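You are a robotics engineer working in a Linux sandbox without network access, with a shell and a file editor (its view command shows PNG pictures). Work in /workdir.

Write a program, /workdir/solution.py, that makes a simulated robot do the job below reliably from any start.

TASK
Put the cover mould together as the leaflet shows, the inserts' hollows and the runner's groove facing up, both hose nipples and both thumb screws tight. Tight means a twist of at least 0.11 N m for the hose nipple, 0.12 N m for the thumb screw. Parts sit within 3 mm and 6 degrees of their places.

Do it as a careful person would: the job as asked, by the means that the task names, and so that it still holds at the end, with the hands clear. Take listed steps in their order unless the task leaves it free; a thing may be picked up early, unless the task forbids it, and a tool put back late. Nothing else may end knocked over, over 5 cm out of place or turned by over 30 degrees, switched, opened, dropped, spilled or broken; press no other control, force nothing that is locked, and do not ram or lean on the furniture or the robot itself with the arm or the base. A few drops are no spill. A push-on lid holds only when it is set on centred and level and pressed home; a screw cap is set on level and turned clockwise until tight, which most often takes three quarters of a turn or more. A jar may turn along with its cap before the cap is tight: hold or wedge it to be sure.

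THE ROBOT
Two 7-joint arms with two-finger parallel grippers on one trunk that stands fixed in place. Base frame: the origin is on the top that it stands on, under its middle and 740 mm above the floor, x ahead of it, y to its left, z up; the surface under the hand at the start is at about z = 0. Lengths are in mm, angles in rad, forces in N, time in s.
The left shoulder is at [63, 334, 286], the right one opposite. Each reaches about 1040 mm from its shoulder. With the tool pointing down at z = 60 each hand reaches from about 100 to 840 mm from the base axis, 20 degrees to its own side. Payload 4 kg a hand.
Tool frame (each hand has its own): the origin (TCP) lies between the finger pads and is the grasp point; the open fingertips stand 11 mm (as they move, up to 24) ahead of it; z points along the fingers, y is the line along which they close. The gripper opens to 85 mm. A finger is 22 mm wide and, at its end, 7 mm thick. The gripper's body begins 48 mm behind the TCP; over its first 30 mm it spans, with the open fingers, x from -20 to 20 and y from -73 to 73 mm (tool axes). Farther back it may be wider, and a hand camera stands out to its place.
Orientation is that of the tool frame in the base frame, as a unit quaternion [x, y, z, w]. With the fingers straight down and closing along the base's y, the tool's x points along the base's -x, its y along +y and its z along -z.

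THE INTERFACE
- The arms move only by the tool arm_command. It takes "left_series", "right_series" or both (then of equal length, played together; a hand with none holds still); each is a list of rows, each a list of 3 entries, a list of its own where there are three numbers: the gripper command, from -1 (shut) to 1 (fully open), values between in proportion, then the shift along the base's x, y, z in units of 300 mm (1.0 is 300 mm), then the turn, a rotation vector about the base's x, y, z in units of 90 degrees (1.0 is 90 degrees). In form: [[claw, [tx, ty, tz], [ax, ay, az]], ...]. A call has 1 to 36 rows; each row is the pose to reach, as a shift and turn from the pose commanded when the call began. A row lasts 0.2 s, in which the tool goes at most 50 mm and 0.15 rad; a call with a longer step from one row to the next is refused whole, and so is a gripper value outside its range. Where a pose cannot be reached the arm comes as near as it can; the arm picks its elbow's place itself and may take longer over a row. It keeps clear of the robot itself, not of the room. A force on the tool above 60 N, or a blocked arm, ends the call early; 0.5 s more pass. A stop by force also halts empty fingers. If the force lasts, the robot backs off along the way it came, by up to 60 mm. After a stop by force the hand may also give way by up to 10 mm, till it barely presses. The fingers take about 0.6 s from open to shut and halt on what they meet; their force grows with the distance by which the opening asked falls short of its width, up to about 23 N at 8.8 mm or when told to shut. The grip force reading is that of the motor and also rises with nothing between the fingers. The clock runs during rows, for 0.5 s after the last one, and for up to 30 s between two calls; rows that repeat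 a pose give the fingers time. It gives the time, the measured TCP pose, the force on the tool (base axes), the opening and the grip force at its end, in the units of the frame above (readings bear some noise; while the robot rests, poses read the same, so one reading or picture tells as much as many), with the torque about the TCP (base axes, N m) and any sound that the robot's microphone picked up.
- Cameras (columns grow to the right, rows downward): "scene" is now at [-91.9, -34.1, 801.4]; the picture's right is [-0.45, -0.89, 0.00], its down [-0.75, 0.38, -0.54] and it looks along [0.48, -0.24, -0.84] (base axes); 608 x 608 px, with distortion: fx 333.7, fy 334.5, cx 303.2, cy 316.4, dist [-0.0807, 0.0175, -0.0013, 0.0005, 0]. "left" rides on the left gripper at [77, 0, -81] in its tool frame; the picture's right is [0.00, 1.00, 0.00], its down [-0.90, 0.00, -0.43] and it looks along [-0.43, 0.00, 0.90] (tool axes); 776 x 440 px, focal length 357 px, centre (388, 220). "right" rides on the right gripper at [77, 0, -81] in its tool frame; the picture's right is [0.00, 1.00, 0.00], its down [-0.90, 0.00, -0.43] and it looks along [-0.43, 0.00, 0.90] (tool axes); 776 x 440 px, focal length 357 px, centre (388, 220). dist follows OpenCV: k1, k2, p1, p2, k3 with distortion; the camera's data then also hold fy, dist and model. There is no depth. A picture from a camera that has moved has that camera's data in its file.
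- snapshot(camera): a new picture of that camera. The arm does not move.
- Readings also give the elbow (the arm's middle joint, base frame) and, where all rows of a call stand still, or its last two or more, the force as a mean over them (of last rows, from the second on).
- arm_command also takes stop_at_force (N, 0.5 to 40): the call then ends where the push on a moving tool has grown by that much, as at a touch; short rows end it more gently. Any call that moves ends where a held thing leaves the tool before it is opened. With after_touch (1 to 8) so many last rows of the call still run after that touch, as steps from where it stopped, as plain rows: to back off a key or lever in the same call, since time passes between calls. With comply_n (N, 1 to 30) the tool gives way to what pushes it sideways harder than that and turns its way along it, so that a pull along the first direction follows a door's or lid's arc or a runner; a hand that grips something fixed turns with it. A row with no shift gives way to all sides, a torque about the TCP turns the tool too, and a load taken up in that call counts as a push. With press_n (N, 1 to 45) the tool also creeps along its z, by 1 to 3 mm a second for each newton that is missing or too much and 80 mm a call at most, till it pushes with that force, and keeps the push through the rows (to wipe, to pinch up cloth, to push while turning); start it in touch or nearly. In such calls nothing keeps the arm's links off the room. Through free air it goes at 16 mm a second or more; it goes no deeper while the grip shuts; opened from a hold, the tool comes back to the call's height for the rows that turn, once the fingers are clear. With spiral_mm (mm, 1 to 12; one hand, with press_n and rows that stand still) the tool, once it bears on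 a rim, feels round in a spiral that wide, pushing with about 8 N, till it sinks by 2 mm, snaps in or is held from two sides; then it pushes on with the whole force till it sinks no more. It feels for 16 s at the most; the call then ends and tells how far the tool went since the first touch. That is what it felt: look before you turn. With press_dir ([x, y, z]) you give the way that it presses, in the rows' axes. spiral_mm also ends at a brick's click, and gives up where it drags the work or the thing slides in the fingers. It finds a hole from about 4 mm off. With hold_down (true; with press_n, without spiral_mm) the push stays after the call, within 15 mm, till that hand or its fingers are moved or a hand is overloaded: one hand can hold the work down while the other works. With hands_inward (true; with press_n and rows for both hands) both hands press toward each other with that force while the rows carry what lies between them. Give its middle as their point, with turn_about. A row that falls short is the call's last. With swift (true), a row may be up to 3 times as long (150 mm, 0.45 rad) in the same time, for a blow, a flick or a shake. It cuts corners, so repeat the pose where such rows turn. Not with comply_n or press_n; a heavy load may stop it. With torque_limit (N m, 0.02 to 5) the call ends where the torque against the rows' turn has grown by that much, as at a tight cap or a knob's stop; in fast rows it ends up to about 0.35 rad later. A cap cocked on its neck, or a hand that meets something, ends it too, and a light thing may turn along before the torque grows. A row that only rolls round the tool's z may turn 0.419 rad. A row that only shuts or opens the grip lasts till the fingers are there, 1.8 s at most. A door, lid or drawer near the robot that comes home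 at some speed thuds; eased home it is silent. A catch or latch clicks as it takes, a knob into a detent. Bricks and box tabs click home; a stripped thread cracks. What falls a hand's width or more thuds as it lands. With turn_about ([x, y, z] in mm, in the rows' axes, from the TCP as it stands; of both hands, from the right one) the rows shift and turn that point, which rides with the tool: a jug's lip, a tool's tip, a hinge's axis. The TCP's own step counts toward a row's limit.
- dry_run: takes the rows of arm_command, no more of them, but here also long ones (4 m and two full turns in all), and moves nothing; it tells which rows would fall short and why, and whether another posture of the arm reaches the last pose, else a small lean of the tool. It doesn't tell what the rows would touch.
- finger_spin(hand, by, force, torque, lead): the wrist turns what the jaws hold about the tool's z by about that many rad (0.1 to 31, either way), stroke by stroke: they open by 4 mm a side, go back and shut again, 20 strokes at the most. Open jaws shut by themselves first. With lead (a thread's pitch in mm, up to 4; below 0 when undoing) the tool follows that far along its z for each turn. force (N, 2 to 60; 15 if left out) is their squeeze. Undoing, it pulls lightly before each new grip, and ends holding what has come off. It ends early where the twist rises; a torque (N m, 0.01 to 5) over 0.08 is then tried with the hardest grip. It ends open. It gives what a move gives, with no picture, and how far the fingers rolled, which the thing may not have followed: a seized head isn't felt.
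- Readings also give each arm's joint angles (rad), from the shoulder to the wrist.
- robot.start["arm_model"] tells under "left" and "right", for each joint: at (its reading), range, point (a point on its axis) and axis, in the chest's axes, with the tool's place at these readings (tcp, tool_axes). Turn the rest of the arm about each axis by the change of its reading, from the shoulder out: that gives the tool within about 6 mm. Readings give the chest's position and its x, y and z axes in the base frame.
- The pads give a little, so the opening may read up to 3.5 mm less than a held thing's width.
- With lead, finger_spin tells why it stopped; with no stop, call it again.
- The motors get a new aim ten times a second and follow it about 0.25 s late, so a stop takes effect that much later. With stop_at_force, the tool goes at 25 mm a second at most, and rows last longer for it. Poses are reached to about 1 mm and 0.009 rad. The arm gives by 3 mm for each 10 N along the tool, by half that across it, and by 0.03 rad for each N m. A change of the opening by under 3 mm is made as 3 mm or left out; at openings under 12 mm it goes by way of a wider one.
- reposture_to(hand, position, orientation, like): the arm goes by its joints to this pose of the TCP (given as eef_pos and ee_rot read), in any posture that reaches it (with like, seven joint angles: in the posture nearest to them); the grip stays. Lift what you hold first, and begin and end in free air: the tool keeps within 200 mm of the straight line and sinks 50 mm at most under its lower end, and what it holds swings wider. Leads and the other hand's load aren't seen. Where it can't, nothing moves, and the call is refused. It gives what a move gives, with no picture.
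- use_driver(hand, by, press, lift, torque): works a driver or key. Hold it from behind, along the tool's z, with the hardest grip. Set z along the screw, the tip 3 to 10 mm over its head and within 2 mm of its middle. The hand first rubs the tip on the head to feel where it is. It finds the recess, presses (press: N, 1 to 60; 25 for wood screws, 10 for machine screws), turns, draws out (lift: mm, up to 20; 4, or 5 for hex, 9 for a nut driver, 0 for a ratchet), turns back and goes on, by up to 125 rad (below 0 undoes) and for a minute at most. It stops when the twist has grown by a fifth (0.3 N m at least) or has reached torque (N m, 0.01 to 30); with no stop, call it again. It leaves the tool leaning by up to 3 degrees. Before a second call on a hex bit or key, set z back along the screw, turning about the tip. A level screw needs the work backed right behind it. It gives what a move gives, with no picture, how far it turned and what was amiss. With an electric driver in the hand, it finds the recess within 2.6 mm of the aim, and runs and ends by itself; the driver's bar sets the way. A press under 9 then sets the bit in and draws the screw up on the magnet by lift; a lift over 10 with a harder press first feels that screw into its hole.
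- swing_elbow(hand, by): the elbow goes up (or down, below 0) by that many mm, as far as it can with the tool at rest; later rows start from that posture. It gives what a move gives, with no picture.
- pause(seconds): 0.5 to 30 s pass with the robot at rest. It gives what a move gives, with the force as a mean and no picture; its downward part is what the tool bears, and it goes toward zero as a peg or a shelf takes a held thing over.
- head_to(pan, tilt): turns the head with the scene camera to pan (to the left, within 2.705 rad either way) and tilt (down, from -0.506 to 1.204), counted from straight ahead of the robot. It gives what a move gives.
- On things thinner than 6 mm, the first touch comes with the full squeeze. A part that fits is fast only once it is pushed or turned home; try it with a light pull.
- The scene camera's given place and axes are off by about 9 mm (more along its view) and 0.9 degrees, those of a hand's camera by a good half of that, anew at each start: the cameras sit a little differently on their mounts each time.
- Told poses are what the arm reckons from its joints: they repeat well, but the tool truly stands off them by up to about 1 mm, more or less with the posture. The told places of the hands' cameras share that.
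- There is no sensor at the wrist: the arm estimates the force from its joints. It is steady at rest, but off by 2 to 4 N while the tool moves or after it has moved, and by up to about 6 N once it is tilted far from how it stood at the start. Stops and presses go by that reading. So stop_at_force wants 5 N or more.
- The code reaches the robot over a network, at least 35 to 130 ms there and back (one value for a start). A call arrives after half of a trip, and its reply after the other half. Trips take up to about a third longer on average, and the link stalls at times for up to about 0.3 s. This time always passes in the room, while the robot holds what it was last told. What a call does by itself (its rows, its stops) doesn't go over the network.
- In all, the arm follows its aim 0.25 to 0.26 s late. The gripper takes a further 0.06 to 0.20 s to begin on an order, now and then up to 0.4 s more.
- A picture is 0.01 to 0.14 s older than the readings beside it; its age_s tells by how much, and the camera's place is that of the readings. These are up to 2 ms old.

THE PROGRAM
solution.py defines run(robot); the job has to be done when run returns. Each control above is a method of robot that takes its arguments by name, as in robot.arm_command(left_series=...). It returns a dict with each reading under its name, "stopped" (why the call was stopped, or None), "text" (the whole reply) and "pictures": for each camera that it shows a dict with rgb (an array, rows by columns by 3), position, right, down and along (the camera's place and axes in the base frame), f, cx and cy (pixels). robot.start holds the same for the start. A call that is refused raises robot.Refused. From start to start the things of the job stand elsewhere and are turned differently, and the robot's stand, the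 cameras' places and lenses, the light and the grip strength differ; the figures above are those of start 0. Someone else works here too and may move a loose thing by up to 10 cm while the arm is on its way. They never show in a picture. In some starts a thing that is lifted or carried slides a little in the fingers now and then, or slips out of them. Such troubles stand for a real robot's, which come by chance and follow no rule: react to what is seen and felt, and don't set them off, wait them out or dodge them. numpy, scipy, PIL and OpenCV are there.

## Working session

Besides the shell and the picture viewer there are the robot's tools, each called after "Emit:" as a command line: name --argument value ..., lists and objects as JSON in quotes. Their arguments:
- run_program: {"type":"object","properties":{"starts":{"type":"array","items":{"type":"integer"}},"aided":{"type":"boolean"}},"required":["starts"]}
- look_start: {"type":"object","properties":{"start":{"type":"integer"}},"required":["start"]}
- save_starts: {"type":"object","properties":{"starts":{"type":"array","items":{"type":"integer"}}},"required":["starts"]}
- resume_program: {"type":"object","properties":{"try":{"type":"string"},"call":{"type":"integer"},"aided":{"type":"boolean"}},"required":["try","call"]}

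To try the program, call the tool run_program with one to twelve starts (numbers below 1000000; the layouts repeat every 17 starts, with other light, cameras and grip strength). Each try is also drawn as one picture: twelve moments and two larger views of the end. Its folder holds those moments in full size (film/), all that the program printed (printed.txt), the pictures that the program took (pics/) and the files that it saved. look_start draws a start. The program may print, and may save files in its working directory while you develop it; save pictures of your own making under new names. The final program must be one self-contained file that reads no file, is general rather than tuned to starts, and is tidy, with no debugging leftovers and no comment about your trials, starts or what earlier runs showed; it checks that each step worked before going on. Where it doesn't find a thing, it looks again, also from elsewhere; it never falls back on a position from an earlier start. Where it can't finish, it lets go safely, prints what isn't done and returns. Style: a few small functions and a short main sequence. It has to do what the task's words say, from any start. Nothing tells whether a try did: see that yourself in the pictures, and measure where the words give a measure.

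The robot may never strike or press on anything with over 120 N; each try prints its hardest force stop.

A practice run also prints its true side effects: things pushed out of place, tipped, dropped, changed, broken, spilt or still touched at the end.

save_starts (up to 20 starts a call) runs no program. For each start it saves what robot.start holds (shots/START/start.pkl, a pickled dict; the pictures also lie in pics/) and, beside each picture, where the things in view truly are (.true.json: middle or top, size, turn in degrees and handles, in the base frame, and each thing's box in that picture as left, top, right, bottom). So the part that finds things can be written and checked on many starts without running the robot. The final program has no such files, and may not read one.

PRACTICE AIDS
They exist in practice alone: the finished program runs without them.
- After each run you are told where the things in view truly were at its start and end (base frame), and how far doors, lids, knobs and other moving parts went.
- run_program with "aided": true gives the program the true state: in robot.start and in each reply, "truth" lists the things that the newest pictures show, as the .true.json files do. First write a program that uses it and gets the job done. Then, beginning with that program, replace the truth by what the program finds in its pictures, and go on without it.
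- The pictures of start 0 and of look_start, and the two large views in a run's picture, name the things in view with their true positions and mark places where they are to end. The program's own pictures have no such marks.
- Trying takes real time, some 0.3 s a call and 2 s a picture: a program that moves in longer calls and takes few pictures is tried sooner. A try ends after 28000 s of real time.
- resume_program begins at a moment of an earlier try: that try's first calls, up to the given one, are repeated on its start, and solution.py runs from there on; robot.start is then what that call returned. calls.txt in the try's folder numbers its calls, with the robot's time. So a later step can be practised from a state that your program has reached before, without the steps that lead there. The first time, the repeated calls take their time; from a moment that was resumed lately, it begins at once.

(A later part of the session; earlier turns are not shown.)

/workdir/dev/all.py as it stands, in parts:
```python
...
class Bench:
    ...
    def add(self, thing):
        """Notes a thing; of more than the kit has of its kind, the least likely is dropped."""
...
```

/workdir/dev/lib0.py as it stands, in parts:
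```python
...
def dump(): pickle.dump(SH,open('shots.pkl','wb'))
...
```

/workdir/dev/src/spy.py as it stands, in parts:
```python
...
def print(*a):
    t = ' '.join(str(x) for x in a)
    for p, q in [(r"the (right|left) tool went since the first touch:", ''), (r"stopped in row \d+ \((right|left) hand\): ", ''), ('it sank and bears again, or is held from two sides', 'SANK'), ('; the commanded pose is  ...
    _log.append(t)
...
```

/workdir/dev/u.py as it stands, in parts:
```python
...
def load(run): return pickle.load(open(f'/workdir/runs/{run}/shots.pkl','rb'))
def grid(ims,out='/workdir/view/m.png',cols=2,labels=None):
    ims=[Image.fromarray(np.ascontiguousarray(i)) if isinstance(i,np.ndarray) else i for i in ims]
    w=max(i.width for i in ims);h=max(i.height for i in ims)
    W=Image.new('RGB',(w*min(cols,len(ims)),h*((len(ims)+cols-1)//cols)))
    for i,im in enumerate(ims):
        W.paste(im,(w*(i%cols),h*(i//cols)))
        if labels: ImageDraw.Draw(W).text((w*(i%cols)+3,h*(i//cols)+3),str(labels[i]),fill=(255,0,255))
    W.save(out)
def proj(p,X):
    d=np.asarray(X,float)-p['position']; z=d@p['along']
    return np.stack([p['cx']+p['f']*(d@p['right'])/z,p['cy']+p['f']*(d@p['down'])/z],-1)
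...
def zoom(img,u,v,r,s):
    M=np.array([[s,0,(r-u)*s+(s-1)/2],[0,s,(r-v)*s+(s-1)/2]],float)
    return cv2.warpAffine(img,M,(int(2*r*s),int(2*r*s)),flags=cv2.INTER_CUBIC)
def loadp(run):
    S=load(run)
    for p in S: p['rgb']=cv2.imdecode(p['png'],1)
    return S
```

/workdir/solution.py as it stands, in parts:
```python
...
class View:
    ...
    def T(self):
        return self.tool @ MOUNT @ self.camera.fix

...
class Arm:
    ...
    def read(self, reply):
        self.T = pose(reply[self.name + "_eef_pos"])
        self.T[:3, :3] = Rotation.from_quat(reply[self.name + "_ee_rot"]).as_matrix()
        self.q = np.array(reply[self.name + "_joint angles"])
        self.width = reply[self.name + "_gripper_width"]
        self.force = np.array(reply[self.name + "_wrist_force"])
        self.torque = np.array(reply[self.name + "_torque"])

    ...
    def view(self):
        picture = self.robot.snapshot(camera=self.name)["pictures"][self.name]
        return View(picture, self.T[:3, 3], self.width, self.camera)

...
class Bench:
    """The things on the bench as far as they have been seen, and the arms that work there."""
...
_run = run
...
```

```bash
cd /workdir/runs && grep -n "nipple\|spun\|height\|finger_spin\|TROUBLE\|turning" 011_start22/log.txt | cut -c1-260 | head -50
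```

```text
21:   ? [259. 458.] 249 [('guide bush', 0.33), ('runner bar', 0.3), ('hose nipple', 0.28)]
22:   ? [258. 459.] 263 [('guide bush', 0.34), ('runner bar', 0.3), ('hose nipple', 0.27)]
29:   ? [265. 307.] 479 [('hose nipple*', 0.25), ('hose nipple*', 0.21), ('stand', 0.21)]
30:   ? [265. 337.] 518 [('hose nipple*', 0.29), ('stand', 0.21), ('hose nipple*', 0.15)]
33:   ? [265. 432.] 605 [('hose nipple*', 0.34), ('stand', 0.3), ('hose nipple', 0.11)]
37:   ? [279. 299.] 68 [('hose nipple*', 0.27), ('hose nipple', 0.19), ('hose nipple*', 0.13)]
38:   ? [259. 458.] 249 [('hose nipple', 0.28), ('stand', 0.25), ('locating ring', 0.24)]
39:   ? [258. 459.] 263 [('hose nipple', 0.27), ('locating ring', 0.23), ('stand', 0.23)]
79:== hose nipple right [ 521.35 -425.71 20. ] 1.0 lean 0.00 w 21.2 # 111
84:  turning right lean 0.00
86:  height 4.3 0.40 []
89:   #130 finger_spin  62.0s ['fingers rolled: 16.005', 'strokes: 6']
90:  spun [ 0.01 0.3 -2.82 2.86] [ 0.6 -1.47] ['fingers rolled']
92:  height 3.4 0.47 []
95:   #137 finger_spin  16.7s ['fingers rolled: 2.513', 'strokes: 3', 'stopped: TWIST']
96:  spun [ 0.06 0.2 0.01 -1.96] [ 0.39 -0.18] ['fingers rolled']
98:  height 2.9 0.45 []
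101:   #144 finger_spin  11.2s ['fingers rolled: 0.035', 'strokes: 2', 'stopped: TWIST']
102:  spun [ 0.52 0.71 0.06 -0.16] [0.08 1.15] ['fingers rolled']
104:  height 2.9 0.46 []
107:   #151 finger_spin  11.5s ['fingers rolled: 0.035', 'strokes: 2', 'stopped: TWIST']
108:  spun [ 0.61 0.81 0.06 -0.15] [0.08 1.14] ['fingers rolled']
110:  height 2.9 0.44 []
113:   #158 finger_spin  11.4s ['fingers rolled: 0.035', 'strokes: 2', 'stopped: TWIST']
114:  spun [ 0.19 0.8 0.2 -0.12] [0.07 1.16] ['fingers rolled']
116:  height 3.0 0.45 []
119:   #165 finger_spin  11.4s ['fingers rolled: 0.035', 'strokes: 2', 'stopped: TWIST']
120:  spun [ 0.48 0.26 0.49 -0.11] [0.04 1.17] ['fingers rolled']
122:  height 3.0 0.46 []
125:   #172 finger_spin  11.4s ['fingers rolled: 0.035', 'strokes: 2', 'stopped: TWIST']
126:  spun [ 0.33 -0.13 0.19 -0.16] [0.05 1.11] ['fingers rolled']
127:TROUBLE the hose nipple doesn't get tight [ 300.1 -241.4 105.9] 32.5 # 174
128:== hose nipple right [ 507.74 -273.76 20. ] 1.0 lean 0.00 w 21.2 # 180
131:TROUBLE the right hand fell short [ 311.9 -237.9 88.9] 21.7 # 186
133:TROUBLE the right hand fell short [147.5 -24.2 52.8] 21.7 # 187
135:  found hose nipple [159.24 -21.6 20. ] [ 0 0 1.] 0.66 []
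136:== hose nipple right [159.24 -21.6 20. ] 1.0 lean 0.00 w 21.2 # 203
144:TROUBLE the right arm has no clear way [ 297.6 -246.3 84.9] 9.7 # 212
145:   ? [151. -20.] 540 [('hose nipple', 0.28)]
146:   ? [151. -20.] 527 [('hose nipple', 0.27)]
147:   ? [154. -14.] 516 [('hose nipple', 0.3)]
148:   ? [151. -20.] 540 [('hose nipple*', 0.57), ('hose nipple*', 0.35), ('hose nipple', 0.28)]
149:  found hose nipple [153.13 -18.75 10.47] [ 0.31 -0.9 -0.3 ] 0.57 []
150:=> hose nipple left [153.13 -18.75 10.47] -0.3 lean 1.00 w 21.2 # 234
154:   ? [298. 95.] 538 [('hose nipple*', 0.52), ('hose nipple*', 0.27), ('hose nipple', 0.23)]
155:  found hose nipple [299.55 99.37 10.6 ] [0.72 0.7 0 ] 0.52 []
156:== hose nipple left [299.55 99.37 10.6 ] 0.0 lean 1.00 w 21.2 # 274
159:TROUBLE the left hand fell short [ 312.5 -217.6 80.9] 21.7 # 280
160:NOT DONE hose nipple
161:  survey for hose nipple [([299.0, -241.0, 43.0], 0)]
```

```bash
cd /workdir/runs && awk '/== thumb screw/{f=1} f' 011_start20/log.txt | cut -c1-240 | head -50
```

```text
== thumb screw right [ 303.57 -596.7 14.85] 1.0 lean 0.10 w 17.8 # 339
  pre [-0.13 0.48 0 0 0 0 ] 0.78
  hand (([-0.33, -0.01, 0 , 0 , 0 , -1.7 ]), 0.81) (([-1. , -0.08, 0.76, 0 , -1.18, 0 ]), 0.87) 18.0 []
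  host [-0.17 0.29 0.07] 0.95 163
  pressed {} [-0.02 -0.06 3.13 0.02 0.07 0.2 ] [-1.9 2.5 8. ] 18.0
   #349 arm_command {'press_n': 15, 'spiral_mm': 2.5} 7.2s [' [0.1, 2.4, -0.5]', 'SANK']
  pressed {'spiral_mm': 2.5} [ 0.08 2.24 2.43 -0.69 0.1 -0.11] [-0.8 0.9 -0.7] 18.0
   #350 arm_command {'press_n': 15, 'spiral_mm': 2.5} 10.9s [' [-1.4, -0.4, -0.6]', 'SANK']
  pressed {'spiral_mm': 2.5} [-1.32 2.04 2.23 0.56 0.01 -0.52] [1. 1.3 0.8] 17.5
  hand (([-1.33, 0.03, 0 , 0 , 0 , 2.71]), 0.73) (([-1.37, 0.04, -0.13, 0 , -1.28, 0 ]), 0.78) 18.0 []
  host [-0.93 0.97 0.3 ] 0.91 156
  hand (([-1.34, 0.05, 0 , 0 , 0 , 2.52]), 0.72) (([-1.45, 0.05, -0.06, 0 , -1.38, 0 ]), 0.83) 18.0 []
  host [-0.96 1.01 0.43] 0.88 150
  pressed {} [-0.1 -0.1 2.13 -0.12 -0.33 0.14] [-0.7 0.1 8.6] 17.5
   #357 arm_command {'press_n': 15, 'spiral_mm': 2.5} 7.0s [' [-1.5, -3.0, -0.3]', 'SANK']
  pressed {'spiral_mm': 2.5} [-1.5 -3.1 1.73 0.24 -0.62 -0.57] [-0.2 1.7 0 ] 17.5
   #358 arm_command {'press_n': 15, 'spiral_mm': 2.5} 6.1s [' [3.0, 1.2, -0.3]', 'SANK']
  pressed {'spiral_mm': 2.5} [ 1.4 -2. 1.63 1.03 -0.16 -1.76] [ 0.7 2.3 -0.7] 17.5
TROUBLE the thumb screw doesn't go in [ 203.4 -489.6 134.6] 18.0 # 359
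  found thumb screw [ 340.21 -470.48 14.85] [0 0 1.] 0.8 []
== thumb screw right [ 340.21 -470.48 14.85] 1.0 lean 0.10 w 17.8 # 375
  pre [ 0.28 0.3 0 0 0 0 ] 0.85
  hand (([-0.37, 0.08, 0 , 0 , 0 , 4.71]), 0.76) (([-1.21, 0.12, 0.87, 0 , -1.28, 0 ]), 0.87) 17.5 []
  host [-0.4 1.21 -0.57] 0.95 160
  hand (([-0.39, 0.11, 0 , 0 , 0 , 5.96]), 0.75) (([-1.24, 0.07, 0.91, 0 , -1.3 , 0 ]), 0.85) 17.5 []
  host [-0.17 1.21 -0.58] 0.94 159
  pressed {} [ 0.05 0.33 2.93 -0.14 0.12 -0.32] [-1. 1.3 6.5] 17.5
   #388 arm_command {'press_n': 15, 'spiral_mm': 2.5} 6.3s [' [-1.1, -3.0, -0.3]', 'SANK']
  pressed {'spiral_mm': 2.5} [-1.05 -2.97 2.63 0.45 -0.08 -0.24] [-0.9 1.8 0.9] 17.5
   #389 arm_command {'press_n': 15, 'spiral_mm': 2.5} 7.4s [' [0.7, 4.3, -0.4]', 'SANK']
  pressed {'spiral_mm': 2.5} [-0.25 1.63 2.33 -0.26 0.12 -0.55] [0.6 0.2 0 ] 17.5
  hand (([-1.08, 0.15, 0 , 0 , 0 , 7.19]), 0.82) (([-3.09, 0.39, 2.24, 0 , 1.73, 0 ]), 0.78) 17.5 []
  host [-0.99 1.95 0.28] 0.94 161
  pressed {} [ 0.37 -0.37 2.4 -0.13 0 -0.01] [-0.7 1.7 7.5] 17.5
   #394 arm_command {'press_n': 15, 'spiral_mm': 2.5} 6.4s [' [-0.9, -3.2, -0.4]', 'SANK']
  pressed {'spiral_mm': 2.5} [-0.63 -3.77 1.8 0.32 0.03 -0.15] [-0.9 3.1 -0.1] 17.5
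   #395 arm_command {'press_n': 15, 'spiral_mm': 2.5} 8.8s [' [0.2, 4.6, -0.7]', 'SANK']
  pressed {'spiral_mm': 2.5} [-0.33 1.03 1.2 -1.2 0.4 -0.3 ] [ 0.5 0.9 -1.1] 17.5
  turning right lean 0.06
  host [-0.31 2.55 -3.69] 0.83 145
  height 6.4 0.62 []
  host [-0.33 2.55 -3.83] 0.89 136
  seat [-0.73 -0.97 0 ] 0.58 []
   #404 finger_spin  62.7s ['fingers rolled: 16.005', 'strokes: 6']
  spun [ 1.03 -1.65 -1.33 2.84] [ 1.15 -1.56] ['fingers rolled']
  host [-1.47 0.45 -3.22] 0.78 133
  height 4.5 0.70 []
  host [-1.48 0.45 -3.27] 0.87 132
  seat [ 0.18 -0.52 0 ] 0.72 []
   #412 finger_spin  79.0s ['fingers rolled: 15.691', 'strokes: 8', 'stopped: TWIST']
```

```bash
cd /workdir/runs && awk '/== thumb screw/{f=1} f' 011_start20/log.txt | cut -c1-200 | sed -n 51,75p; echo; echo ---21; awk '/== locating ring/{f=1} f' 011_start21/log.txt | cut -c1-200 | grep -v '^   ?' | head -60
```

```text
  spun [ 1.83 0.95 0.27 -2.48] [ 1.06 -0.67] ['fingers rolled']
  host [-0.99 0.42 -1.64] 0.83 144
  height 2.2 0.76 []
  host [-0.96 0.42 -1.42] 0.91 139
  seat [-0.03 -0.21 0 ] 0.74 []
== thumb screw right [ 402.88 -640.02 14.85] 1.0 lean 0.20 w 17.8 # 419
  pre [-0.24 0.44 0 0 0 0 ] 0.87
  hand (([-0.58, -0.17, 0 , 0 , 0 , -1.79]), 0.75) (([-1.9 , -0.12, 1.45, 0 , -1.59, 0 ]), 0.9) 18.0 []
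  host [-1.16 0.11 -1.55] 0.92 142
  pressed {} [-0.48 0.46 3.02 0.09 -0.09 -0.06] [-0.8 1.9 7.5] 18.0
   #429 arm_command {'press_n': 15, 'spiral_mm': 2.5} 7.2s [' [1.6, 1.7, -0.2]', 'SANK']
  pressed {'spiral_mm': 2.5} [ 1.22 2.16 2.92 -0.6 0.23 -0.68] [-2.2 0.4 0.3] 18.0
   #430 arm_command {'press_n': 15, 'spiral_mm': 2.5} 6.8s [' [-2.4, -3.5, -0.2]', 'SANK']
  pressed {'spiral_mm': 2.5} [-1.08 -1.54 2.62 0.09 -0.09 -0.06] [1. 1.9 1.1] 18.0
  hand (([-0.97, -0.04, 0 , 0 , 0 , 0.73]), 0.63) (([-2.06, -0.11, 0.94, 0 , -3.05, 0 ]), 0.93) 18.0 []
  SLID
  host [-1.81 0.05 -0.7 ] 0.8 121
  hand (([-0.01, -0.01, 0 , 0 , 0 , -2.17]), 0.93) (([0 , 0.02, 0.03, 0 , 0 , 0 ]), 0.89) 18.0 [(([ 1.4 , 0.28, -1.3 ]), 1)]
  host [-1.75 -0.29 -0.62] 0.79 119
  pressed {} [ 0.48 0.24 12.57 0.04 -0.15 0.24] [0.7 3.2 5.6] 18.0
   #437 arm_command {'press_n': 15, 'spiral_mm': 2.5} 9.9s [' [1.2, 0.3, -11.9]', 'SANK']
  pressed {'spiral_mm': 2.5} [ 1.68 0.24 0.67 0.54 -0.25 0.15] [-1.2 1.7 1.4] 17.5
  turning right lean 0.15
  host [ 0.27 -1.01 -1.94] 0.77 106
  height 8.4 0.63 []

---21
== locating ring right [ 418.08 -743.14 5. ] 1.0 lean 0.00 w 57.4 # 350
  pre [-0.36 0 0 0 0 -0.09] 0.95
  hand (([-0.11, -0.15, 0 , 0 , 0 , -0.01]), 0.9) (([ 0.67, -0.13, -0.99, 0 , 0.85, 0 ]), 0.93) 57.1 [(([ 1.37, -1.05, -0.2 ]), 0)]
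  host [0 0.03 0.03] 0.95 111
  pressed {} [-0.01 0.05 -0.1 -0.21 0.09 0.42] [-1. -0.8 6.7] 57.1
  host [-0.09 0.36 0.05] 0.93 113
  seat [ 0.11 -0.04 0.26] 0.97 [([250.0, -521.0, 67.0], -90.0, 0)]
== thumb screw right [ 91.21 -832.52 14.85] 1.0 lean 0.00 w 17.8 # 362
  pre [-0.05 0.21 0 0 0 0 ] 0.77
  hand (([ 0 , -0.25, 0 , 0 , 0 , 0 ]), 0.65) (([-0.88, -0.25, 0.98, 0 , -1.17, 0 ]), 0.76) 18.0 []
  host [ 0.12 -0.32 0.1 ] 0.95 161
  pressed {} [-0.15 -0.02 3. 0 0 -0.14] [-1. 0.3 8.3] 18.0
   #374 arm_command {'press_n': 15, 'spiral_mm': 2.5} 8.0s [' [0.8, 2.7, -0.6]', 'SANK']
  pressed {'spiral_mm': 2.5} [ 0.25 2.58 2.4 -0.42 0.24 -0.17] [ 0.2 -1.7 -0.4] 17.7
   #375 arm_command {'press_n': 15, 'spiral_mm': 2.5} 17.2s [' [-3.3, -2.0, -1.2]']
  pressed {'spiral_mm': 2.5} [-2.75 0.58 1.3 0.51 -0.57 0.8 ] [-3.2 -1.8 10.5] 17.7
  turning right lean 0.00
  host [-2. 1.28 0.44] 0.79 132
  height 8.2 0.71 []
  host [-2.02 1.28 0.35] 0.91 134
  seat [-1.73 -1.07 0 ] 0.6 []
  host [-2.05 0.93 -0.02] 0.8 319
  second look [ 0.3 -0.4 3.68 -0.19 -0.82 -0.01] 0.84 []
  found thumb screw [ 247.06 -540.5 77.02] [-0.01 0 1. ] 0.84 []
TROUBLE the thumb screw doesn't sit in its place [ 225.9 -518.8 136.7] 29.6 # 385
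== thumb screw right [ 247.06 -540.5 77.02] 1.0 lean 0.00 w 17.8 # 394
  pre [ 0.6 -0.12 -0.01 0 0 -0.04] 0.84
  hand (([ 0.22, 0.17, 0 , 0 , 0 , 0 ]), 0.32) (([-1.04, -0.22, 3.03, 0 , 6.32, 0 ]), 0.58) 17.7 []
  SLID
  host [-1.71 2.75 1.3 ] 0.3 24
  hand (([ 0.42, 0.13, 0 , 0 , 0 , -0.58]), 0.52) (([ -1.25, 0 , -1.44, 0 , -19.81, 0 ]), 0.64) 17.7 []
  host [-2.74 -0.24 3.96] 0.22 13
  pressed {} [-1.7 1.9 10.45 -0.06 0.57 0.07] [-0.3 0.3 -9.5] 17.7
   #406 arm_command {'press_n': 15, 'spiral_mm': 2.5} 5.8s [' [-1.2, 2.8, -12.0]', 'SANK']
  pressed {'spiral_mm': 2.5} [-1.3 2.8 -2.45 -1.05 -1.29 -0.01] [-0.6 -2.1 0.8] 17.7
  turning right lean 0.00
  host [0.08 1.98 0.91] 0.76 127
  height 7.9 0.83 []
  host [0.08 1.98 0.86] 0.86 125
  seat [-1.6 -0.55 0 ] 0.58 []
  host [0.16 1.88 0.04] 0.86 335
  second look [ 0.2 -0.3 3.58 -0.61 0.08 0 ] 0.88 []
  found thumb screw [ 249.43 -539.33 76.93] [0 0.01 1. ] 0.88 []
TROUBLE the thumb screw doesn't sit in its place [ 228.7 -517.8 136.5] 29.6 # 416
== thumb screw right [ 249.43 -539.33 76.93] 1.0 lean 0.00 w 17.8 # 425
  pre [ 0.58 0.13 0 0 0 0.04] 0.85
  hand (([-0.08, 0.34, 0 , 0 , 0 , -0.01]), 0.49) (([ -2.49, 0.44, -2.22, 0 , -33.88, 0 ]), 0.7) 18.0 []
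  SLID
  host [0.75 0.93 0.16] 0.95 141
TROUBLE the right arm has no clear way [ 249. -541.2 135.4] 18.0 # 432
  found thumb screw [ 362.7 -526.38 14.85] [ 0 0 -1.] 0.74 []
== thumb screw right [ 122.34 -530.44 14.85] 1.0 lean 0.20 w 17.8 # 450
  pre [ 0.26 0.62 0 0 0 0 ] 0.75
  hand (([-0.73, -0.2 , 0 , 0 , 0 , -1.93]), 0.77) (([-1.52, -0.26, 0.84, 0 , -1.56, 0 ]), 0.87) 18.0 []
  host [0.6 0.99 0.4 ] 0.94 169
  pressed {} [-0.33 0.16 2.85 0.06 0.28 0.2 ] [ 0.1 -1.3 6.7] 17.7
   #462 arm_command {'press_n': 15, 'spiral_mm': 2.5} 7.5s [' [-3.1, -1.4, -0.7]', 'SANK']
  pressed {'spiral_mm': 2.5} [-3.43 -1.54 2.25 -0.61 -1.19 0.42] [ 0.4 -1.6 1.1] 17.7
   #463 arm_command {'press_n': 15, 'spiral_mm': 2.5} 17.4s [' [-0.1, 2.3, -1.3]']
  pressed {'spiral_mm': 2.5} [-3.63 0.76 0.95 -1.22 -1.32 1.09] [ 1. -2.9 7.4] 17.7
```

```bash
cd /workdir/runs && for r in 007_start0 008_start7 008_start10; do echo "--- $r"; ls $r; awk '/== thumb screw/{f=1} f' $r/log.txt 2>/dev/null| cut -c1-200 | grep -v '^   ?' | head -22; done; cat ../dev/u.py
```

```text
--- 007_start0
calls.txt
film
film.png
pics
printed.txt
shots.pkl
solution.py
--- 008_start7
calls.txt
film
film.png
log.txt
pics
printed.txt
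shots.pkl
solution.py
--- 008_start10
calls.txt
film
film.png
log.txt
pics
printed.txt
shots.pkl
solution.py
== thumb screw right [163.53 -52.48 14.85] lean 0.00 w 17.8 # 305
  pre [-0.13 -1.47 0 0 0 0 ] 0.73
  hand [-0.65 -0.15 0 ] 0.67 [-1.11 -0.2 0.26 -1.57] 0.69 w 18.0 []
  hand [-0.77 -0.31 0 ] 0.86 [-1.22 -0.32 0.45 -0.97] 0.92 w 18.0 []
  host [-0.31 -0.02 0 0 0 -0.38] 0.9 138
  above [-0.45 -0.14 -0.3 0.02 0.11 0.31]
  pressed {} [-0.15 -0.54 2.1 0.02 0.11 0.31] [-0.1 0.5 9. ] 17.6
   #316 arm_command {'press_n': 15, 'spiral_mm': 2.5} 6.6s [' [-3.4, -1.9, -2.6]', 'SANK']
  pressed {'spiral_mm': 2.5} [-3.55 -2.04 -0.5 0.54 -1.81 0.43] [1.7 0.8 2.9] 17.6
   #322 arm_command {'press_n': 4, 'torque_limit': 0.2} 1.2s ['the torque grew by the amount asked']
  stroke 0 q7 1.96 1.751 turned 15 tz -0.13 -0.17 -0.09 -0.12 F [0.1 0.4 0.2] w 18.0 [-3.55 -1.84 4.3 ] []
  stroke 1 q7 1.944 -1.213 turned 229 tz -0.05 0.02 -0.05 0.01 F [ 1.7 -1.7 4.5] w 18.0 [-2.75 -2.94 3.5 ] []
  stroke 2 q7 1.196 -1.948 turned 229 tz 0.05 -0.03 0.05 0.02 F [3.3 1.1 1.9] w 18.0 [-2.55 -2.14 2.4 ] []
   #352 arm_command {'press_n': 4, 'torque_limit': 0.2} 2.0s ['the torque grew by the amount asked']
  stroke 3 q7 1.054 0.658 turned 29 tz -0.06 -0.07 -0.02 0.04 F [0.4 0.2 0 ] w 18.0 [-2.85 -1.54 1.7 ] []
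  stroke 4 q7 1.681 -1.466 turned 229 tz 0.05 -0.01 0.02 -0.09 F [-1.2 -0.8 2.7] w 18.0 [-2.75 -2.04 0.8 ] []
  stroke 5 q7 1.152 -1.976 turned 229 tz 0.04 0.04 -0.03 -0.03 F [-0.5 -3.3 3.1] w 18.0 [-2.55 -2.34 -0.9 ] []
   #382 arm_command {'press_n': 4, 'torque_limit': 0.2} 5.7s ['the torque grew by the amount asked']
  stroke 6 q7 1.044 -1.545 turned 187 tz 0.04 0.02 0.02 -0.1 F [1.3 0.3 0.3] w 18.0 [-2.15 -2.24 -0.9 ] []
   #392 arm_command {'press_n': 4, 'torque_limit': 0.2} 3.6s ['the torque grew by the amount asked']
  stroke 7 q7 1.166 0.14 turned 65 tz -0.08 -0.1 0.02 0.03 F [0.1 0 0.2] w 17.6 [-2.55 -2.04 -0.9 ] []
   #402 arm_command {'press_n': 4, 'torque_limit': 0.2} 3.5s ['the torque grew by the amount asked']
import pickle, numpy as np, cv2
from PIL import Image, ImageDraw
def load(run): return pickle.load(open(f'/workdir/runs/{run}/shots.pkl','rb'))
def grid(ims,out='/workdir/view/m.png',cols=2,labels=None):
    ims=[Image.fromarray(np.ascontiguousarray(i)) if isinstance(i,np.ndarray) else i for i in ims]
    w=max(i.width for i in ims);h=max(i.height for i in ims)
    W=Image.new('RGB',(w*min(cols,len(ims)),h*((len(ims)+cols-1)//cols)))
    for i,im in enumerate(ims):
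        W.paste(im,(w*(i%cols),h*(i//cols)))
        if labels: ImageDraw.Draw(W).text((w*(i%cols)+3,h*(i//cols)+3),str(labels[i]),fill=(255,0,255))
    W.save(out)
def proj(p,X):
    d=np.asarray(X,float)-p['position']; z=d@p['along']
    return np.stack([p['cx']+p['f']*(d@p['right'])/z,p['cy']+p['f']*(d@p['down'])/z],-1)
def back(p,u,v,z):
    d=p['along']+(u-p['cx'])/p['f']*p['right']+(v-p['cy'])/p['f']*p['down']
    return p['position']+d*(z-p['position'][2])/d[2]
def zoom(img,u,v,r,s):
    M=np.array([[s,0,(r-u)*s+(s-1)/2],[0,s,(r-v)*s+(s-1)/2]],float)
    return cv2.warpAffine(img,M,(int(2*r*s),int(2*r*s)),flags=cv2.INTER_CUBIC)
def loadp(run):
    S=load(run)
    for p in S: p['rgb']=cv2.imdecode(p['png'],1)
    return S
```

```bash
cd /workdir/dev && cat > tt.py <<'E'
# tt.py run name : how the truth of things of that name changed over the pictures
import sys
from u import *
for run in sys.argv[2:]:
    print('##',run); seen=set()
    for p in load(run):
        for t in p.get('truth') or []:
            if t['name']==sys.argv[1]:
                k=(tuple(t['centre']),t['yaw'],t['tilt'])
                if k not in seen: seen.add(k); print(p.get('n'),*k,end=' | ')
    print()
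E
python3 tt.py "thumb screw" 007_start0 007_start7 007_start10 007_start12 008_start10 011_start20 011_start21 2>&1 | cut -c1-1200; python3 - <<'E'
import sys; sys.path.insert(0,'/workdir/dev')
from u import *
P=load('011_start20')
print([t for p in P for t in p['truth'] or [] if t['name']=='thumb screw'][-1])
E
tail -30 ../runs/011_start20/printed.txt | cut -c1-400
```

```text
## 007_start0
12 (201.0, -345.0, 15.0) -78.0 0 | 14 (104.0, -474.0, 15.0) 5.0 0 | 359 (105.0, -474.0, 15.0) 5.0 1 | 368 (299.0, -240.0, 77.0) 99.0 0 | 376 (201.0, -345.0, 15.0) -78.0 1 | 
## 007_start7

## 007_start10

## 007_start12

## 008_start10

## 011_start20
13 (402.0, -640.0, 15.0) 161.0 0 | 13 (303.0, -597.0, 15.0) -123.0 0 | 378 (340.0, -471.0, 15.0) -134.0 0 | 421 (200.0, -491.0, 73.0) -155.0 0 | 434 (200.0, -451.0, 108.0) 153.0 1 | 463 (201.0, -449.0, 107.0) 127.0 4 | 498 (201.0, -449.0, 107.0) 178.0 0 | 504 (199.0, -450.0, 108.0) 179.0 1 | 550 (200.0, -449.0, 77.0) 177.0 0 | 
## 011_start21
13 (93.0, -833.0, 15.0) -43.0 0 | 13 (123.0, -530.0, 15.0) 154.0 0 | 440 (364.0, -526.0, 15.0) 136.0 180 | 
{'name': 'thumb screw', 'centre': [200.0, -491.0, 73.0], 'size': [18.0, 18.0, 30.0], 'yaw': -155.0, 'tilt': 0, 'foot_top_z': [57.0, 88.0]}
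NOT DONE thumb screw; robot time 1597.8 calls 568 pictures 142 cpu 82
```

```bash
cd /workdir/dev && python3 - <<'E'
from u import *
P=load('011_start21')
print([(p['n'],p['tp'].round().tolist()) for p in P if 340<p['n']<400])
E
```

```text
[(345, [234.0, -529.0, 123.0]), (350, [235.0, -528.0, 129.0]), (352, [418.0, -743.0, 68.0]), (357, [250.0, -521.0, 112.0]), (362, [249.0, -520.0, 127.0]), (364, [91.0, -833.0, 92.0]), (371, [250.0, -541.0, 135.0]), (379, [249.0, -542.0, 145.0]), (381, [202.0, -558.0, 119.0]), (383, [247.0, -570.0, 137.0]), (385, [226.0, -519.0, 137.0]), (387, [173.0, -541.0, 144.0]), (392, [226.0, -514.0, 156.0]), (394, [230.0, -522.0, 156.0]), (396, [247.0, -540.0, 154.0])]
```

```bash
cd /workdir/dev && python3 tt.py "hose nipple" 007_start0 007_start7 008_start7 008_start10 011_start10 011_start20 011_start21 011_start22 2>&1 | cut -c1-700; python3 - <<'E'
import sys; sys.path.insert(0,'/workdir/dev')
from u import *
P=load('011_start22')
for n in ('hose nipple','locating ring','sprue bush','top plate'):
    print([t for p in P for t in p['truth'] or [] if t['name']==n][-1:])
import pickle
for r in ('011_start20','011_start21','011_start10'):
  for n,c,k,rep in pickle.load(open(f'/workdir/runs/{r}/calls.pkl','rb')):
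    if c=='finger_spin': print(r,n,k['lead'],rep['fingers rolled'],rep['strokes'],bool(rep['stopped']),rep[k['hand']+'_eef_pos'],rep[k['hand']+'_torque'])
E
cat ../start0/pics/000_scene.json | head -c 1500; ls ../start0 ../start0/pics
```

```text
## 007_start0
3 (168.0, -608.0, 20.0) -8.0 0 | 9 (193.0, -188.0, 20.0) -36.0 0 | 115 (194.0, -189.0, 20.0) -36.0 1 | 118 (301.0, -341.0, 58.0) 26.0 1 | 122 (300.0, -341.0, 43.0) 88.0 0 | 124 (300.0, -341.0, 43.0) 41.0 0 | 135 (297.0, -97.0, 58.0) -113.0 1 | 140 (300.0, -99.0, 46.0) -145.0 0 | 
## 007_start7

## 008_start7

## 008_start10

## 011_start10

## 011_start20
8 (89.0, -659.0, 20.0) -144.0 0 | 19 (327.0, -676.0, 20.0) -55.0 0 | 120 (200.0, -592.0, 70.0) 27.0 0 | 126 (200.0, -591.0, 46.0) 27.0 0 | 133 (200.0, -591.0, 44.0) -170.0 0 | 140 (200.0, -591.0, 43.0) 30.0 0 | 147 (200.0, -349.0, 68.0) -138.0 0 | 162 (200.0, -349.0, 46.0) -140.0 0 | 183 (200.0, -349.0, 44.0) 27.0 0 | 190 (200.0, -349.0, 43.0) -138.0 0 | 
## 011_start21
13 (125.0, -625.0, 20.0) 30.0 0 | 13 (361.0, -649.0, 20.0) 14.0 0 | 156 (250.0, -641.0, 70.0) 143.0 0 | 162 (250.0, -641.0, 46.0) 143.0 0 | 169 (250.0, -641.0, 44.0) -54.0 0 | 176 (250.0, -641.0, 43.0) 143.0 0 | 183 (250.0, -399.0, 70.0) -31.0 0 | 189 (250.0, -399.0, 46.0) -32.0 0 | 196 (250.0, -399.0, 44.0) 132.0 0 | 203 (250.0, -399.0, 43.0) -31.0 0 | 
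## 011_start22
3 (522.0, -425.0, 20.0) -113.0 0 | 121 (299.0, -242.0, 70.0) -47.0 1 | 182 (300.0, -241.0, 43.0) -45.0 0 | 193 (299.0, -241.0, 43.0) -46.0 0 | 221 (299.0, -241.0, 43.0) -45.0 0 | 
[{'name': 'hose nipple', 'centre': [299.0, -241.0, 43.0], 'size': [22.0, 22.0, 40.0], 'yaw': -45.0, 'tilt': 0, 'foot_top_z': [23.0, 63.0]}]
[{'name': 'locating ring', 'centre': [299.0, -125.0, 67.0], 'size': [57.0, 57.0, 10.0], 'yaw': -86.0, 'tilt': 0, 'foot_top_z': [62.0, 72.0]}]
[{'name': 'sprue bush', 'centre': [299.0, -125.0, 57.0], 'size': [24.0, 24.0, 30.0], 'yaw': 124.0, 'tilt': 0, 'foot_top_z': [43.0, 72.0]}]
[{'name': 'top plate', 'centre': [300.0, -125.0, 52.0], 'size': [190.0, 125.0, 20.0], 'yaw': -90.0, 'tilt': 0, 'foot_top_z': [42.0, 62.0]}]
011_start20 129 1.25 16.005 6 False [200.7, -591.0, 54.1] [0.12, -0.18, -0.12]
011_start20 136 1.25 2.496 3 True [200.4, -591.0, 54.3] [0.0, -0.12, 0.03]
011_start20 179 1.25 16.005 6 False [200.1, -349.1, 55.6] [0.75, 0.14, -0.23]
011_start20 186 1.25 2.635 3 True [199.5, -348.9, 55.5] [0.42, -0.06, -0.01]
011_start20 404 0.8 16.005 6 False [201.1, -491.5, 99.7] [-0.28, -0.03, 0.04]
011_start20 412 0.8 15.691 8 True [200.9, -491.0, 101.3] [-0.17, -0.17, 0.01]
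011_start21 165 1.25 16.005 6 False [248.7, -641.1, 55.6] [0.12, 0.19, -0.13]
011_start21 172 1.25 2.793 4 True [248.8, -641.4, 54.5] [-0.15, -0.04, -0.06]
011_start21 192 1.25 16.005 6 False [252.6, -400.2, 61.3] [0.21, 0.35, -0.06]
011_start21 199 1.25 2.583 3 True [252.2, -400.4, 57.8] [0.29, 0.38, 0.0]
011_start21 502 0.8 16.005 6 False [248.8, -540.2, 98.5] [-0.01, 0.23, 0.13]
011_start21 509 0.8 15.376 8 True [249.1, -540.4, 98.5] [0.04, -0.06, 0.16]
011_start10 229 1.25 16.005 6 False [298.8, -140.6, 56.4] [-0.27, 0.05, 0.04]
011_start10 236 1.25 2.827 3 True [299.5, -140.6, 55.3] [-0.33, -0.36, 0.22]
011_start10 261 1.25 16.005 6 False [298.9, 100.6, 54.1] [-0.29, 0.01, -0.02]
011_start10 268 1.25 3.107 3 True [299.4, 100.5, 55.5] [-0.29, 0.17, -0.07]
{"position": [-91.9, -34.1, 801.4], "right": [-0.4484, -0.8938, 0.0], "down": [-0.7547, 0.3786, -0.5358], "along": [0.4789, -0.2403, -0.8443], "f": 333.7, "cx": 303.2, "cy": 316.4, "fy": 334.5, "dist": [-0.0807, 0.0175, -0.0013, 0.0005, 0], "model": "radial", "age_s": 0.044}../start0:
pics

../start0/pics:
000_left.json
000_left.png
000_right.json
000_right.png
000_scene.json
000_scene.png
```

```bash
cd /workdir/dev && python3 - <<'E'
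from u import *
P=loadp('011_start20')
print([(p['n'],p['tp'].round().tolist()) for p in P if 310<p['n']<460])
def Z(n,X,r=60,s=4):
    p=next(p for p in P if p['n']>=n); u=proj(p,X); return zoom(p['rgb'],u[0],u[1],r,s)
ns=[p['n'] for p in P if 436<p['n']<456]
grid([Z(n,(200,-470,75),100,2.5) for n in ns[:6]],cols=3,labels=ns)
E
```

```text
[(315, [249.0, -397.0, 123.0]), (317, [175.0, -848.0, 94.0]), (322, [205.0, -469.0, 128.0]), (327, [205.0, -468.0, 135.0]), (329, [355.0, -792.0, 70.0]), (334, [203.0, -473.0, 114.0]), (339, [205.0, -474.0, 130.0]), (341, [305.0, -597.0, 92.0]), (346, [202.0, -491.0, 136.0]), (352, [203.0, -490.0, 136.0]), (354, [203.0, -490.0, 135.0]), (365, [313.0, -459.0, 138.0]), (367, [340.0, -472.0, 142.0]), (369, [341.0, -468.0, 142.0]), (371, [245.0, -449.0, 144.0]), (373, [205.0, -494.0, 155.0]), (375, [198.0, -488.0, 156.0]), (378, [343.0, -471.0, 93.0]), (383, [204.0, -492.0, 137.0]), (385, [203.0, -490.0, 136.0]), (391, [203.0, -490.0, 137.0]), (399, [202.0, -492.0, 146.0]), (409, [201.0, -493.0, 146.0]), (419, [202.0, -492.0, 146.0]), (421, [405.0, -644.0, 93.0]), (426, [202.0, -454.0, 136.0]), (432, [202.0, -454.0, 137.0]), (434, [201.0, -454.0, 138.0]), (441, [203.0, -451.0, 147.0]), (443, [186.0, -488.0, 129.0]), (445, [212.0, -478.0, 136.0]), (447, [183.0, -450.0, 142.0]), (449, [142.0, -491.0, 143.0]), (454, [184.0, -478.0, 153.0]), (456, [217.0, -464.0, 151.0]), (458, [206.0, -453.0, 154.0])]
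```

View /workdir/view/m.png

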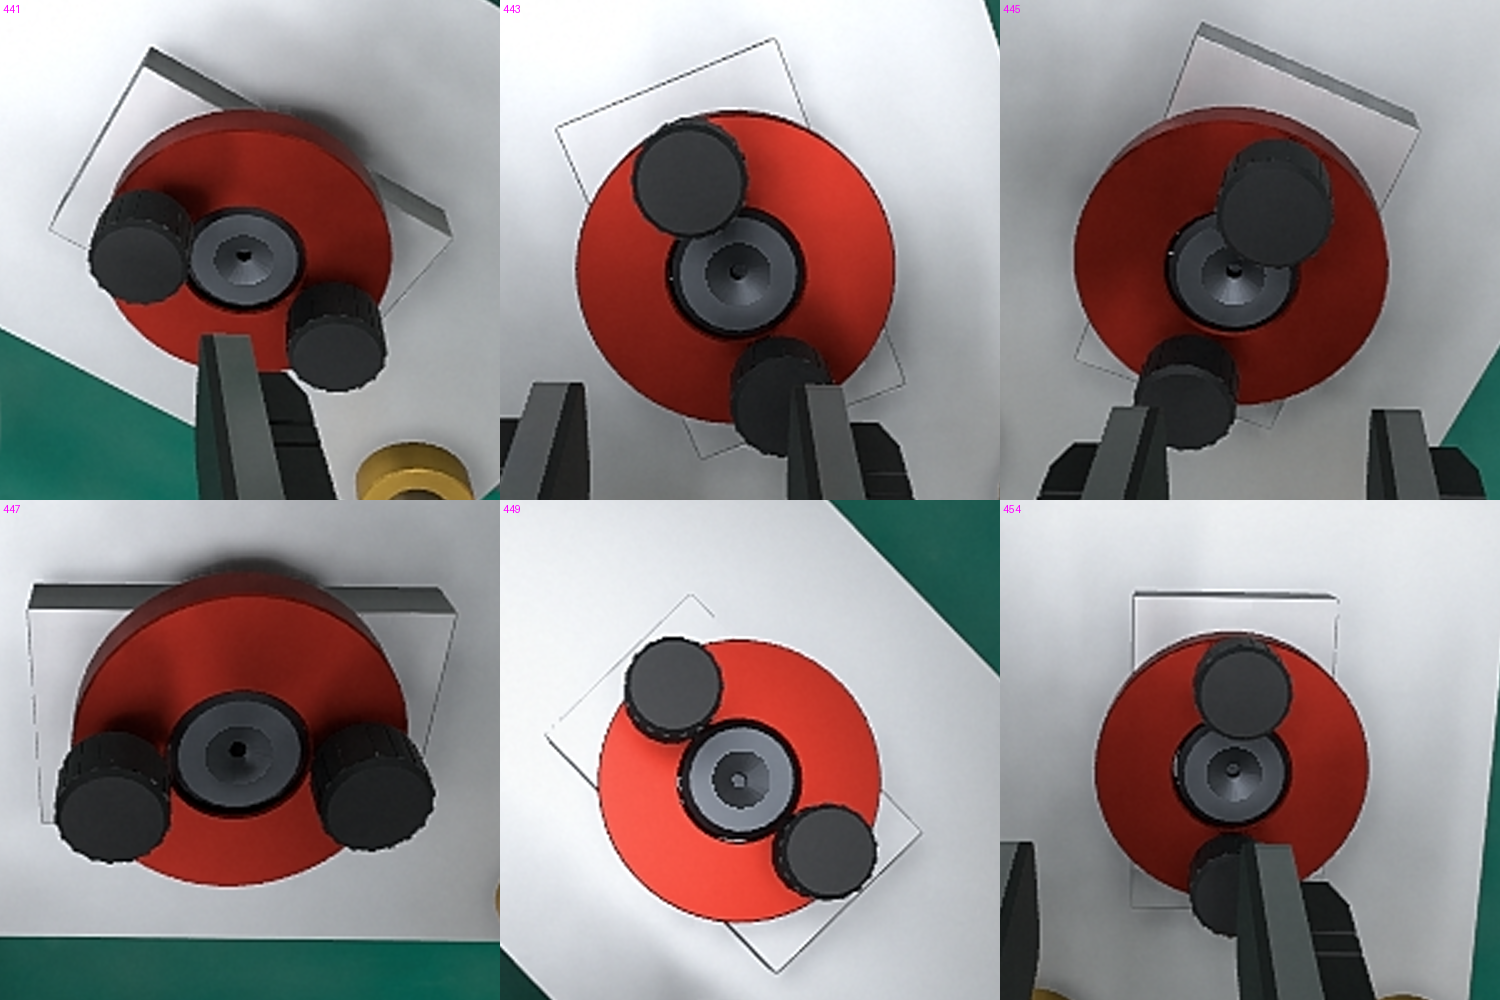

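```bash
cd /workdir/dev && python3 - <<'E'
from u import *
P=loadp('011_start20'); Q=loadp('011_start21'); R=loadp('011_start22')
def Z(P,n,X,r=50,s=4):
    p=next(p for p in P if p['n']>=n); u=proj(p,X); return zoom(p['rgb'],u[0],u[1],r,s)
grid([Z(P,341,(303,-597,15)),Z(P,367,(340,-471,15),33,6),Z(Q,440,(364,-526,15),33,6),Z(P,434,(200,-451,108)),
Z(P,120,(200,-592,70),66,3),Z(P,140,(200,-591,43),66,3),Z(R,236,(153,-19,10),66,3),Z(R,276,(299,99,10),66,3)],cols=4)
E
```

```text
(no output)
```

View /workdir/view/m.png

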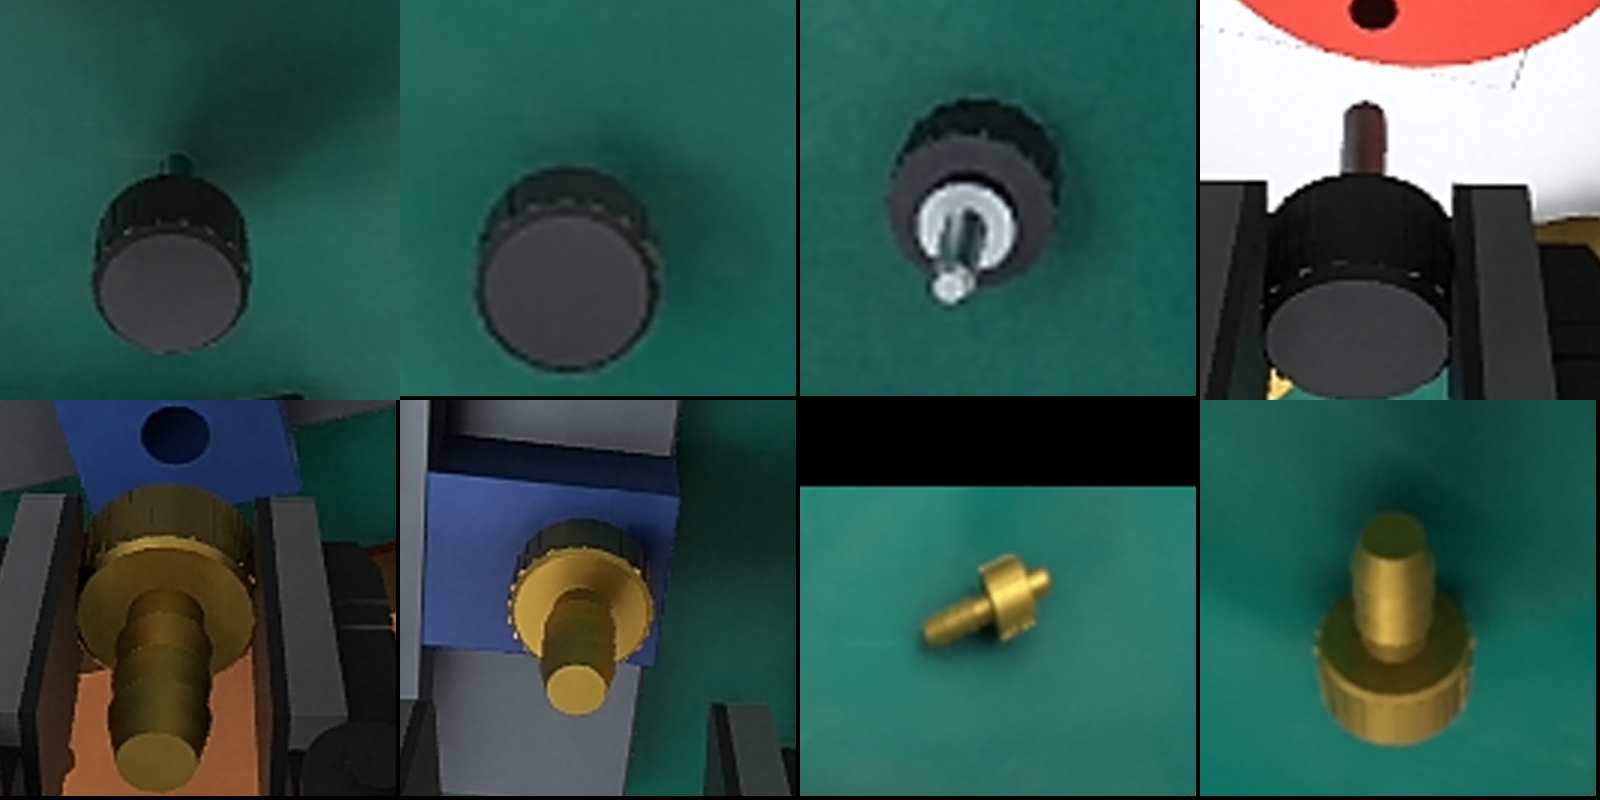

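Emit:
save_starts --starts '[20,21,22]'

```text
shots/20: start.pkl, pics/000_scene.true.json, pics/000_right.true.json, pics/000_left.true.json
shots/21: start.pkl, pics/000_scene.true.json, pics/000_right.true.json, pics/000_left.true.json
shots/22: start.pkl, pics/000_scene.true.json, pics/000_right.true.json, pics/000_left.true.json
```

```bash
cd /workdir/dev && cat fake.py | head -40; ls ../shots/10 ../shots/10/pics
```

```text
"""kinematic stand-in for the robot, for planner checks"""
import pickle, json, numpy as np
from scipy.spatial.transform import Rotation as Rot
class Fake:
    class Refused(Exception): pass
    def __init__(s,n,S):
        s.S=S; s.start=pickle.load(open(f'/workdir/shots/{n}/start.pkl','rb')); s.start['truth']=json.load(open(f'/workdir/shots/{n}/pics/000_scene.true.json'))['things']
        s.st=dict(s.start); s.L={h:S.Links(s.start['arm_model'][h],s.start['chest position']) for h in('left','right')}; s.q={h:np.array(s.start[h+'_joint angles']) for h in s.L}
        for h in s.L: s.upd(h)
        s.start.update(s.st); s.nrep=0
    def upd(s,h):
        T=s.L[h].forward(s.q[h])[0]; s.st.update({h+'_eef_pos':T[:3,3],h+'_ee_rot':Rot.from_matrix(T[:3,:3]).as_quat(),h+'_joint angles':s.q[h].round(3),'text':'t:'}); return dict(s.st)
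    def arm_command(s,left_series=None,right_series=None,**k):
        h='left' if left_series else 'right'; rows=left_series or right_series; assert len(rows)<=36
        d=np.diff([[0]*6]+[list(np.array(r[1])*300)+list(np.array(r[2])*np.pi/2) for r in rows],axis=0)
        T=s.L[h].forward(s.q[h])[0]; P=[s.S.stepped(T,np.r_[np.array(r[1])*300,np.array(r[2])*np.pi/2]) for r in rows]
        for a,b in zip([T]+P,P):
            d=s.S.step_between(a,b); assert np.linalg.norm(d[:3])<=50 and np.linalg.norm(d[3:])<=.15,d
        al=s.L[h].excess; s.L[h].excess=lambda q,*a:al(q,0)
        s.q[h]=s.L[h].follow(s.q[h],P+P[-1:])[-1]; s.L[h].excess=al; s.st['t']+=.2*len(rows)+.5; s.st[h+'_gripper_width']=(rows[-1][0]+1)*42.5; return s.upd(h)
    def reposture_to(s,hand,position,orientation,like):
        T=s.S.pose(position); T[:3,:3]=Rot.from_quat(orientation).as_matrix(); q=s.L[hand].follow(np.array(like),[T,T])[-1]
        s.st['t']+=.5+abs(q-s.q[hand]).max()/.37; s.q[hand]=q; s.nrep+=1; return s.upd(hand)
    def snapshot(s,camera): return dict(pictures=s.start['pictures'])
../shots/10:
pics
start.pkl

../shots/10/pics:
000_left.json
000_left.png
000_left.true.json
000_right.json
000_right.png
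000_right.true.json
000_scene.json
000_scene.png
000_scene.true.json
```

```bash
cd /workdir/dev && cat > rp.py <<'E'
"""replays a run with its own solution.py; saves for each picture the state of the bench then (states.pkl)"""
import sys,types,pickle,os,numpy as np,cv2,traceback
def replay(run):
    D=f'/workdir/runs/{run}/'; S=types.ModuleType('R'); sys.modules['R']=S; exec(open(D+'solution.py').read(),S.__dict__)
    calls={c[0]:c for c in pickle.load(open(D+'calls.pkl','rb'))}; shots={p['n']:p for p in pickle.load(open(D+'shots.pkl','rb'))}
    class R:
        class Refused(Exception): pass
        start=pickle.load(open(f'/workdir/shots/{run.split("start")[1]}/start.pkl','rb')); n=0; truth=[]; seen={}
        def __getattr__(s,name):
            def f(**k):
                R.n+=1
                if name=='snapshot': p=shots[R.n]; return dict(pictures={k['camera']:dict(p,rgb=cv2.imdecode(p['png'],1))})
                assert calls[R.n][1]==name,(R.n,name); return calls[R.n][3]
            return f
    S.SPY=R; out={}; B=[]; init=S.Bench.__init__
    def ini(b,r): init(b,r); B.append(b)
    S.Bench.__init__=ini; view=S.Arm.view; L=lambda ts:[(t.shape.name,t.T.copy()) for t in ts if t]
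    def vw(a):
        v=view(a); b=B[0]; out[R.n]=dict(who=sys._getframe(1).f_code.co_name,fix=a.camera.fix.copy(),mould=L(b.mould),loose=L(b.loose),bounds=L(b.bounds),held=L([a.held])); return v
    S.Arm.view=vw
    try: S._run(R())
    except Exception: print(traceback.format_exc()[-300:])
    print(run,R.n,len(out)); pickle.dump(out,open(D+'states.pkl','wb'))
for r in sys.argv[1:]: replay(r)
E
export OMP_NUM_THREADS=1; (python3 rp.py 011_start20 011_start22 & python3 rp.py 011_start21 011_start10; wait)
```

```text
011_start20 568 142
roach
  File "<string>", line 656, in travel
  File "<string>", line 620, in reposture
  File "<string>", line 580, in call
  File "/workdir/dev/rp.py", line 13, in f
    assert calls[R.n][1]==name,(R.n,name); return calls[R.n][3]
           ^^^^^^^^^^^^^^^^^^^
AssertionError: (547, 'reposture_to')

011_start22 547 125
011_start21 564 147
011_start10 409 109
```

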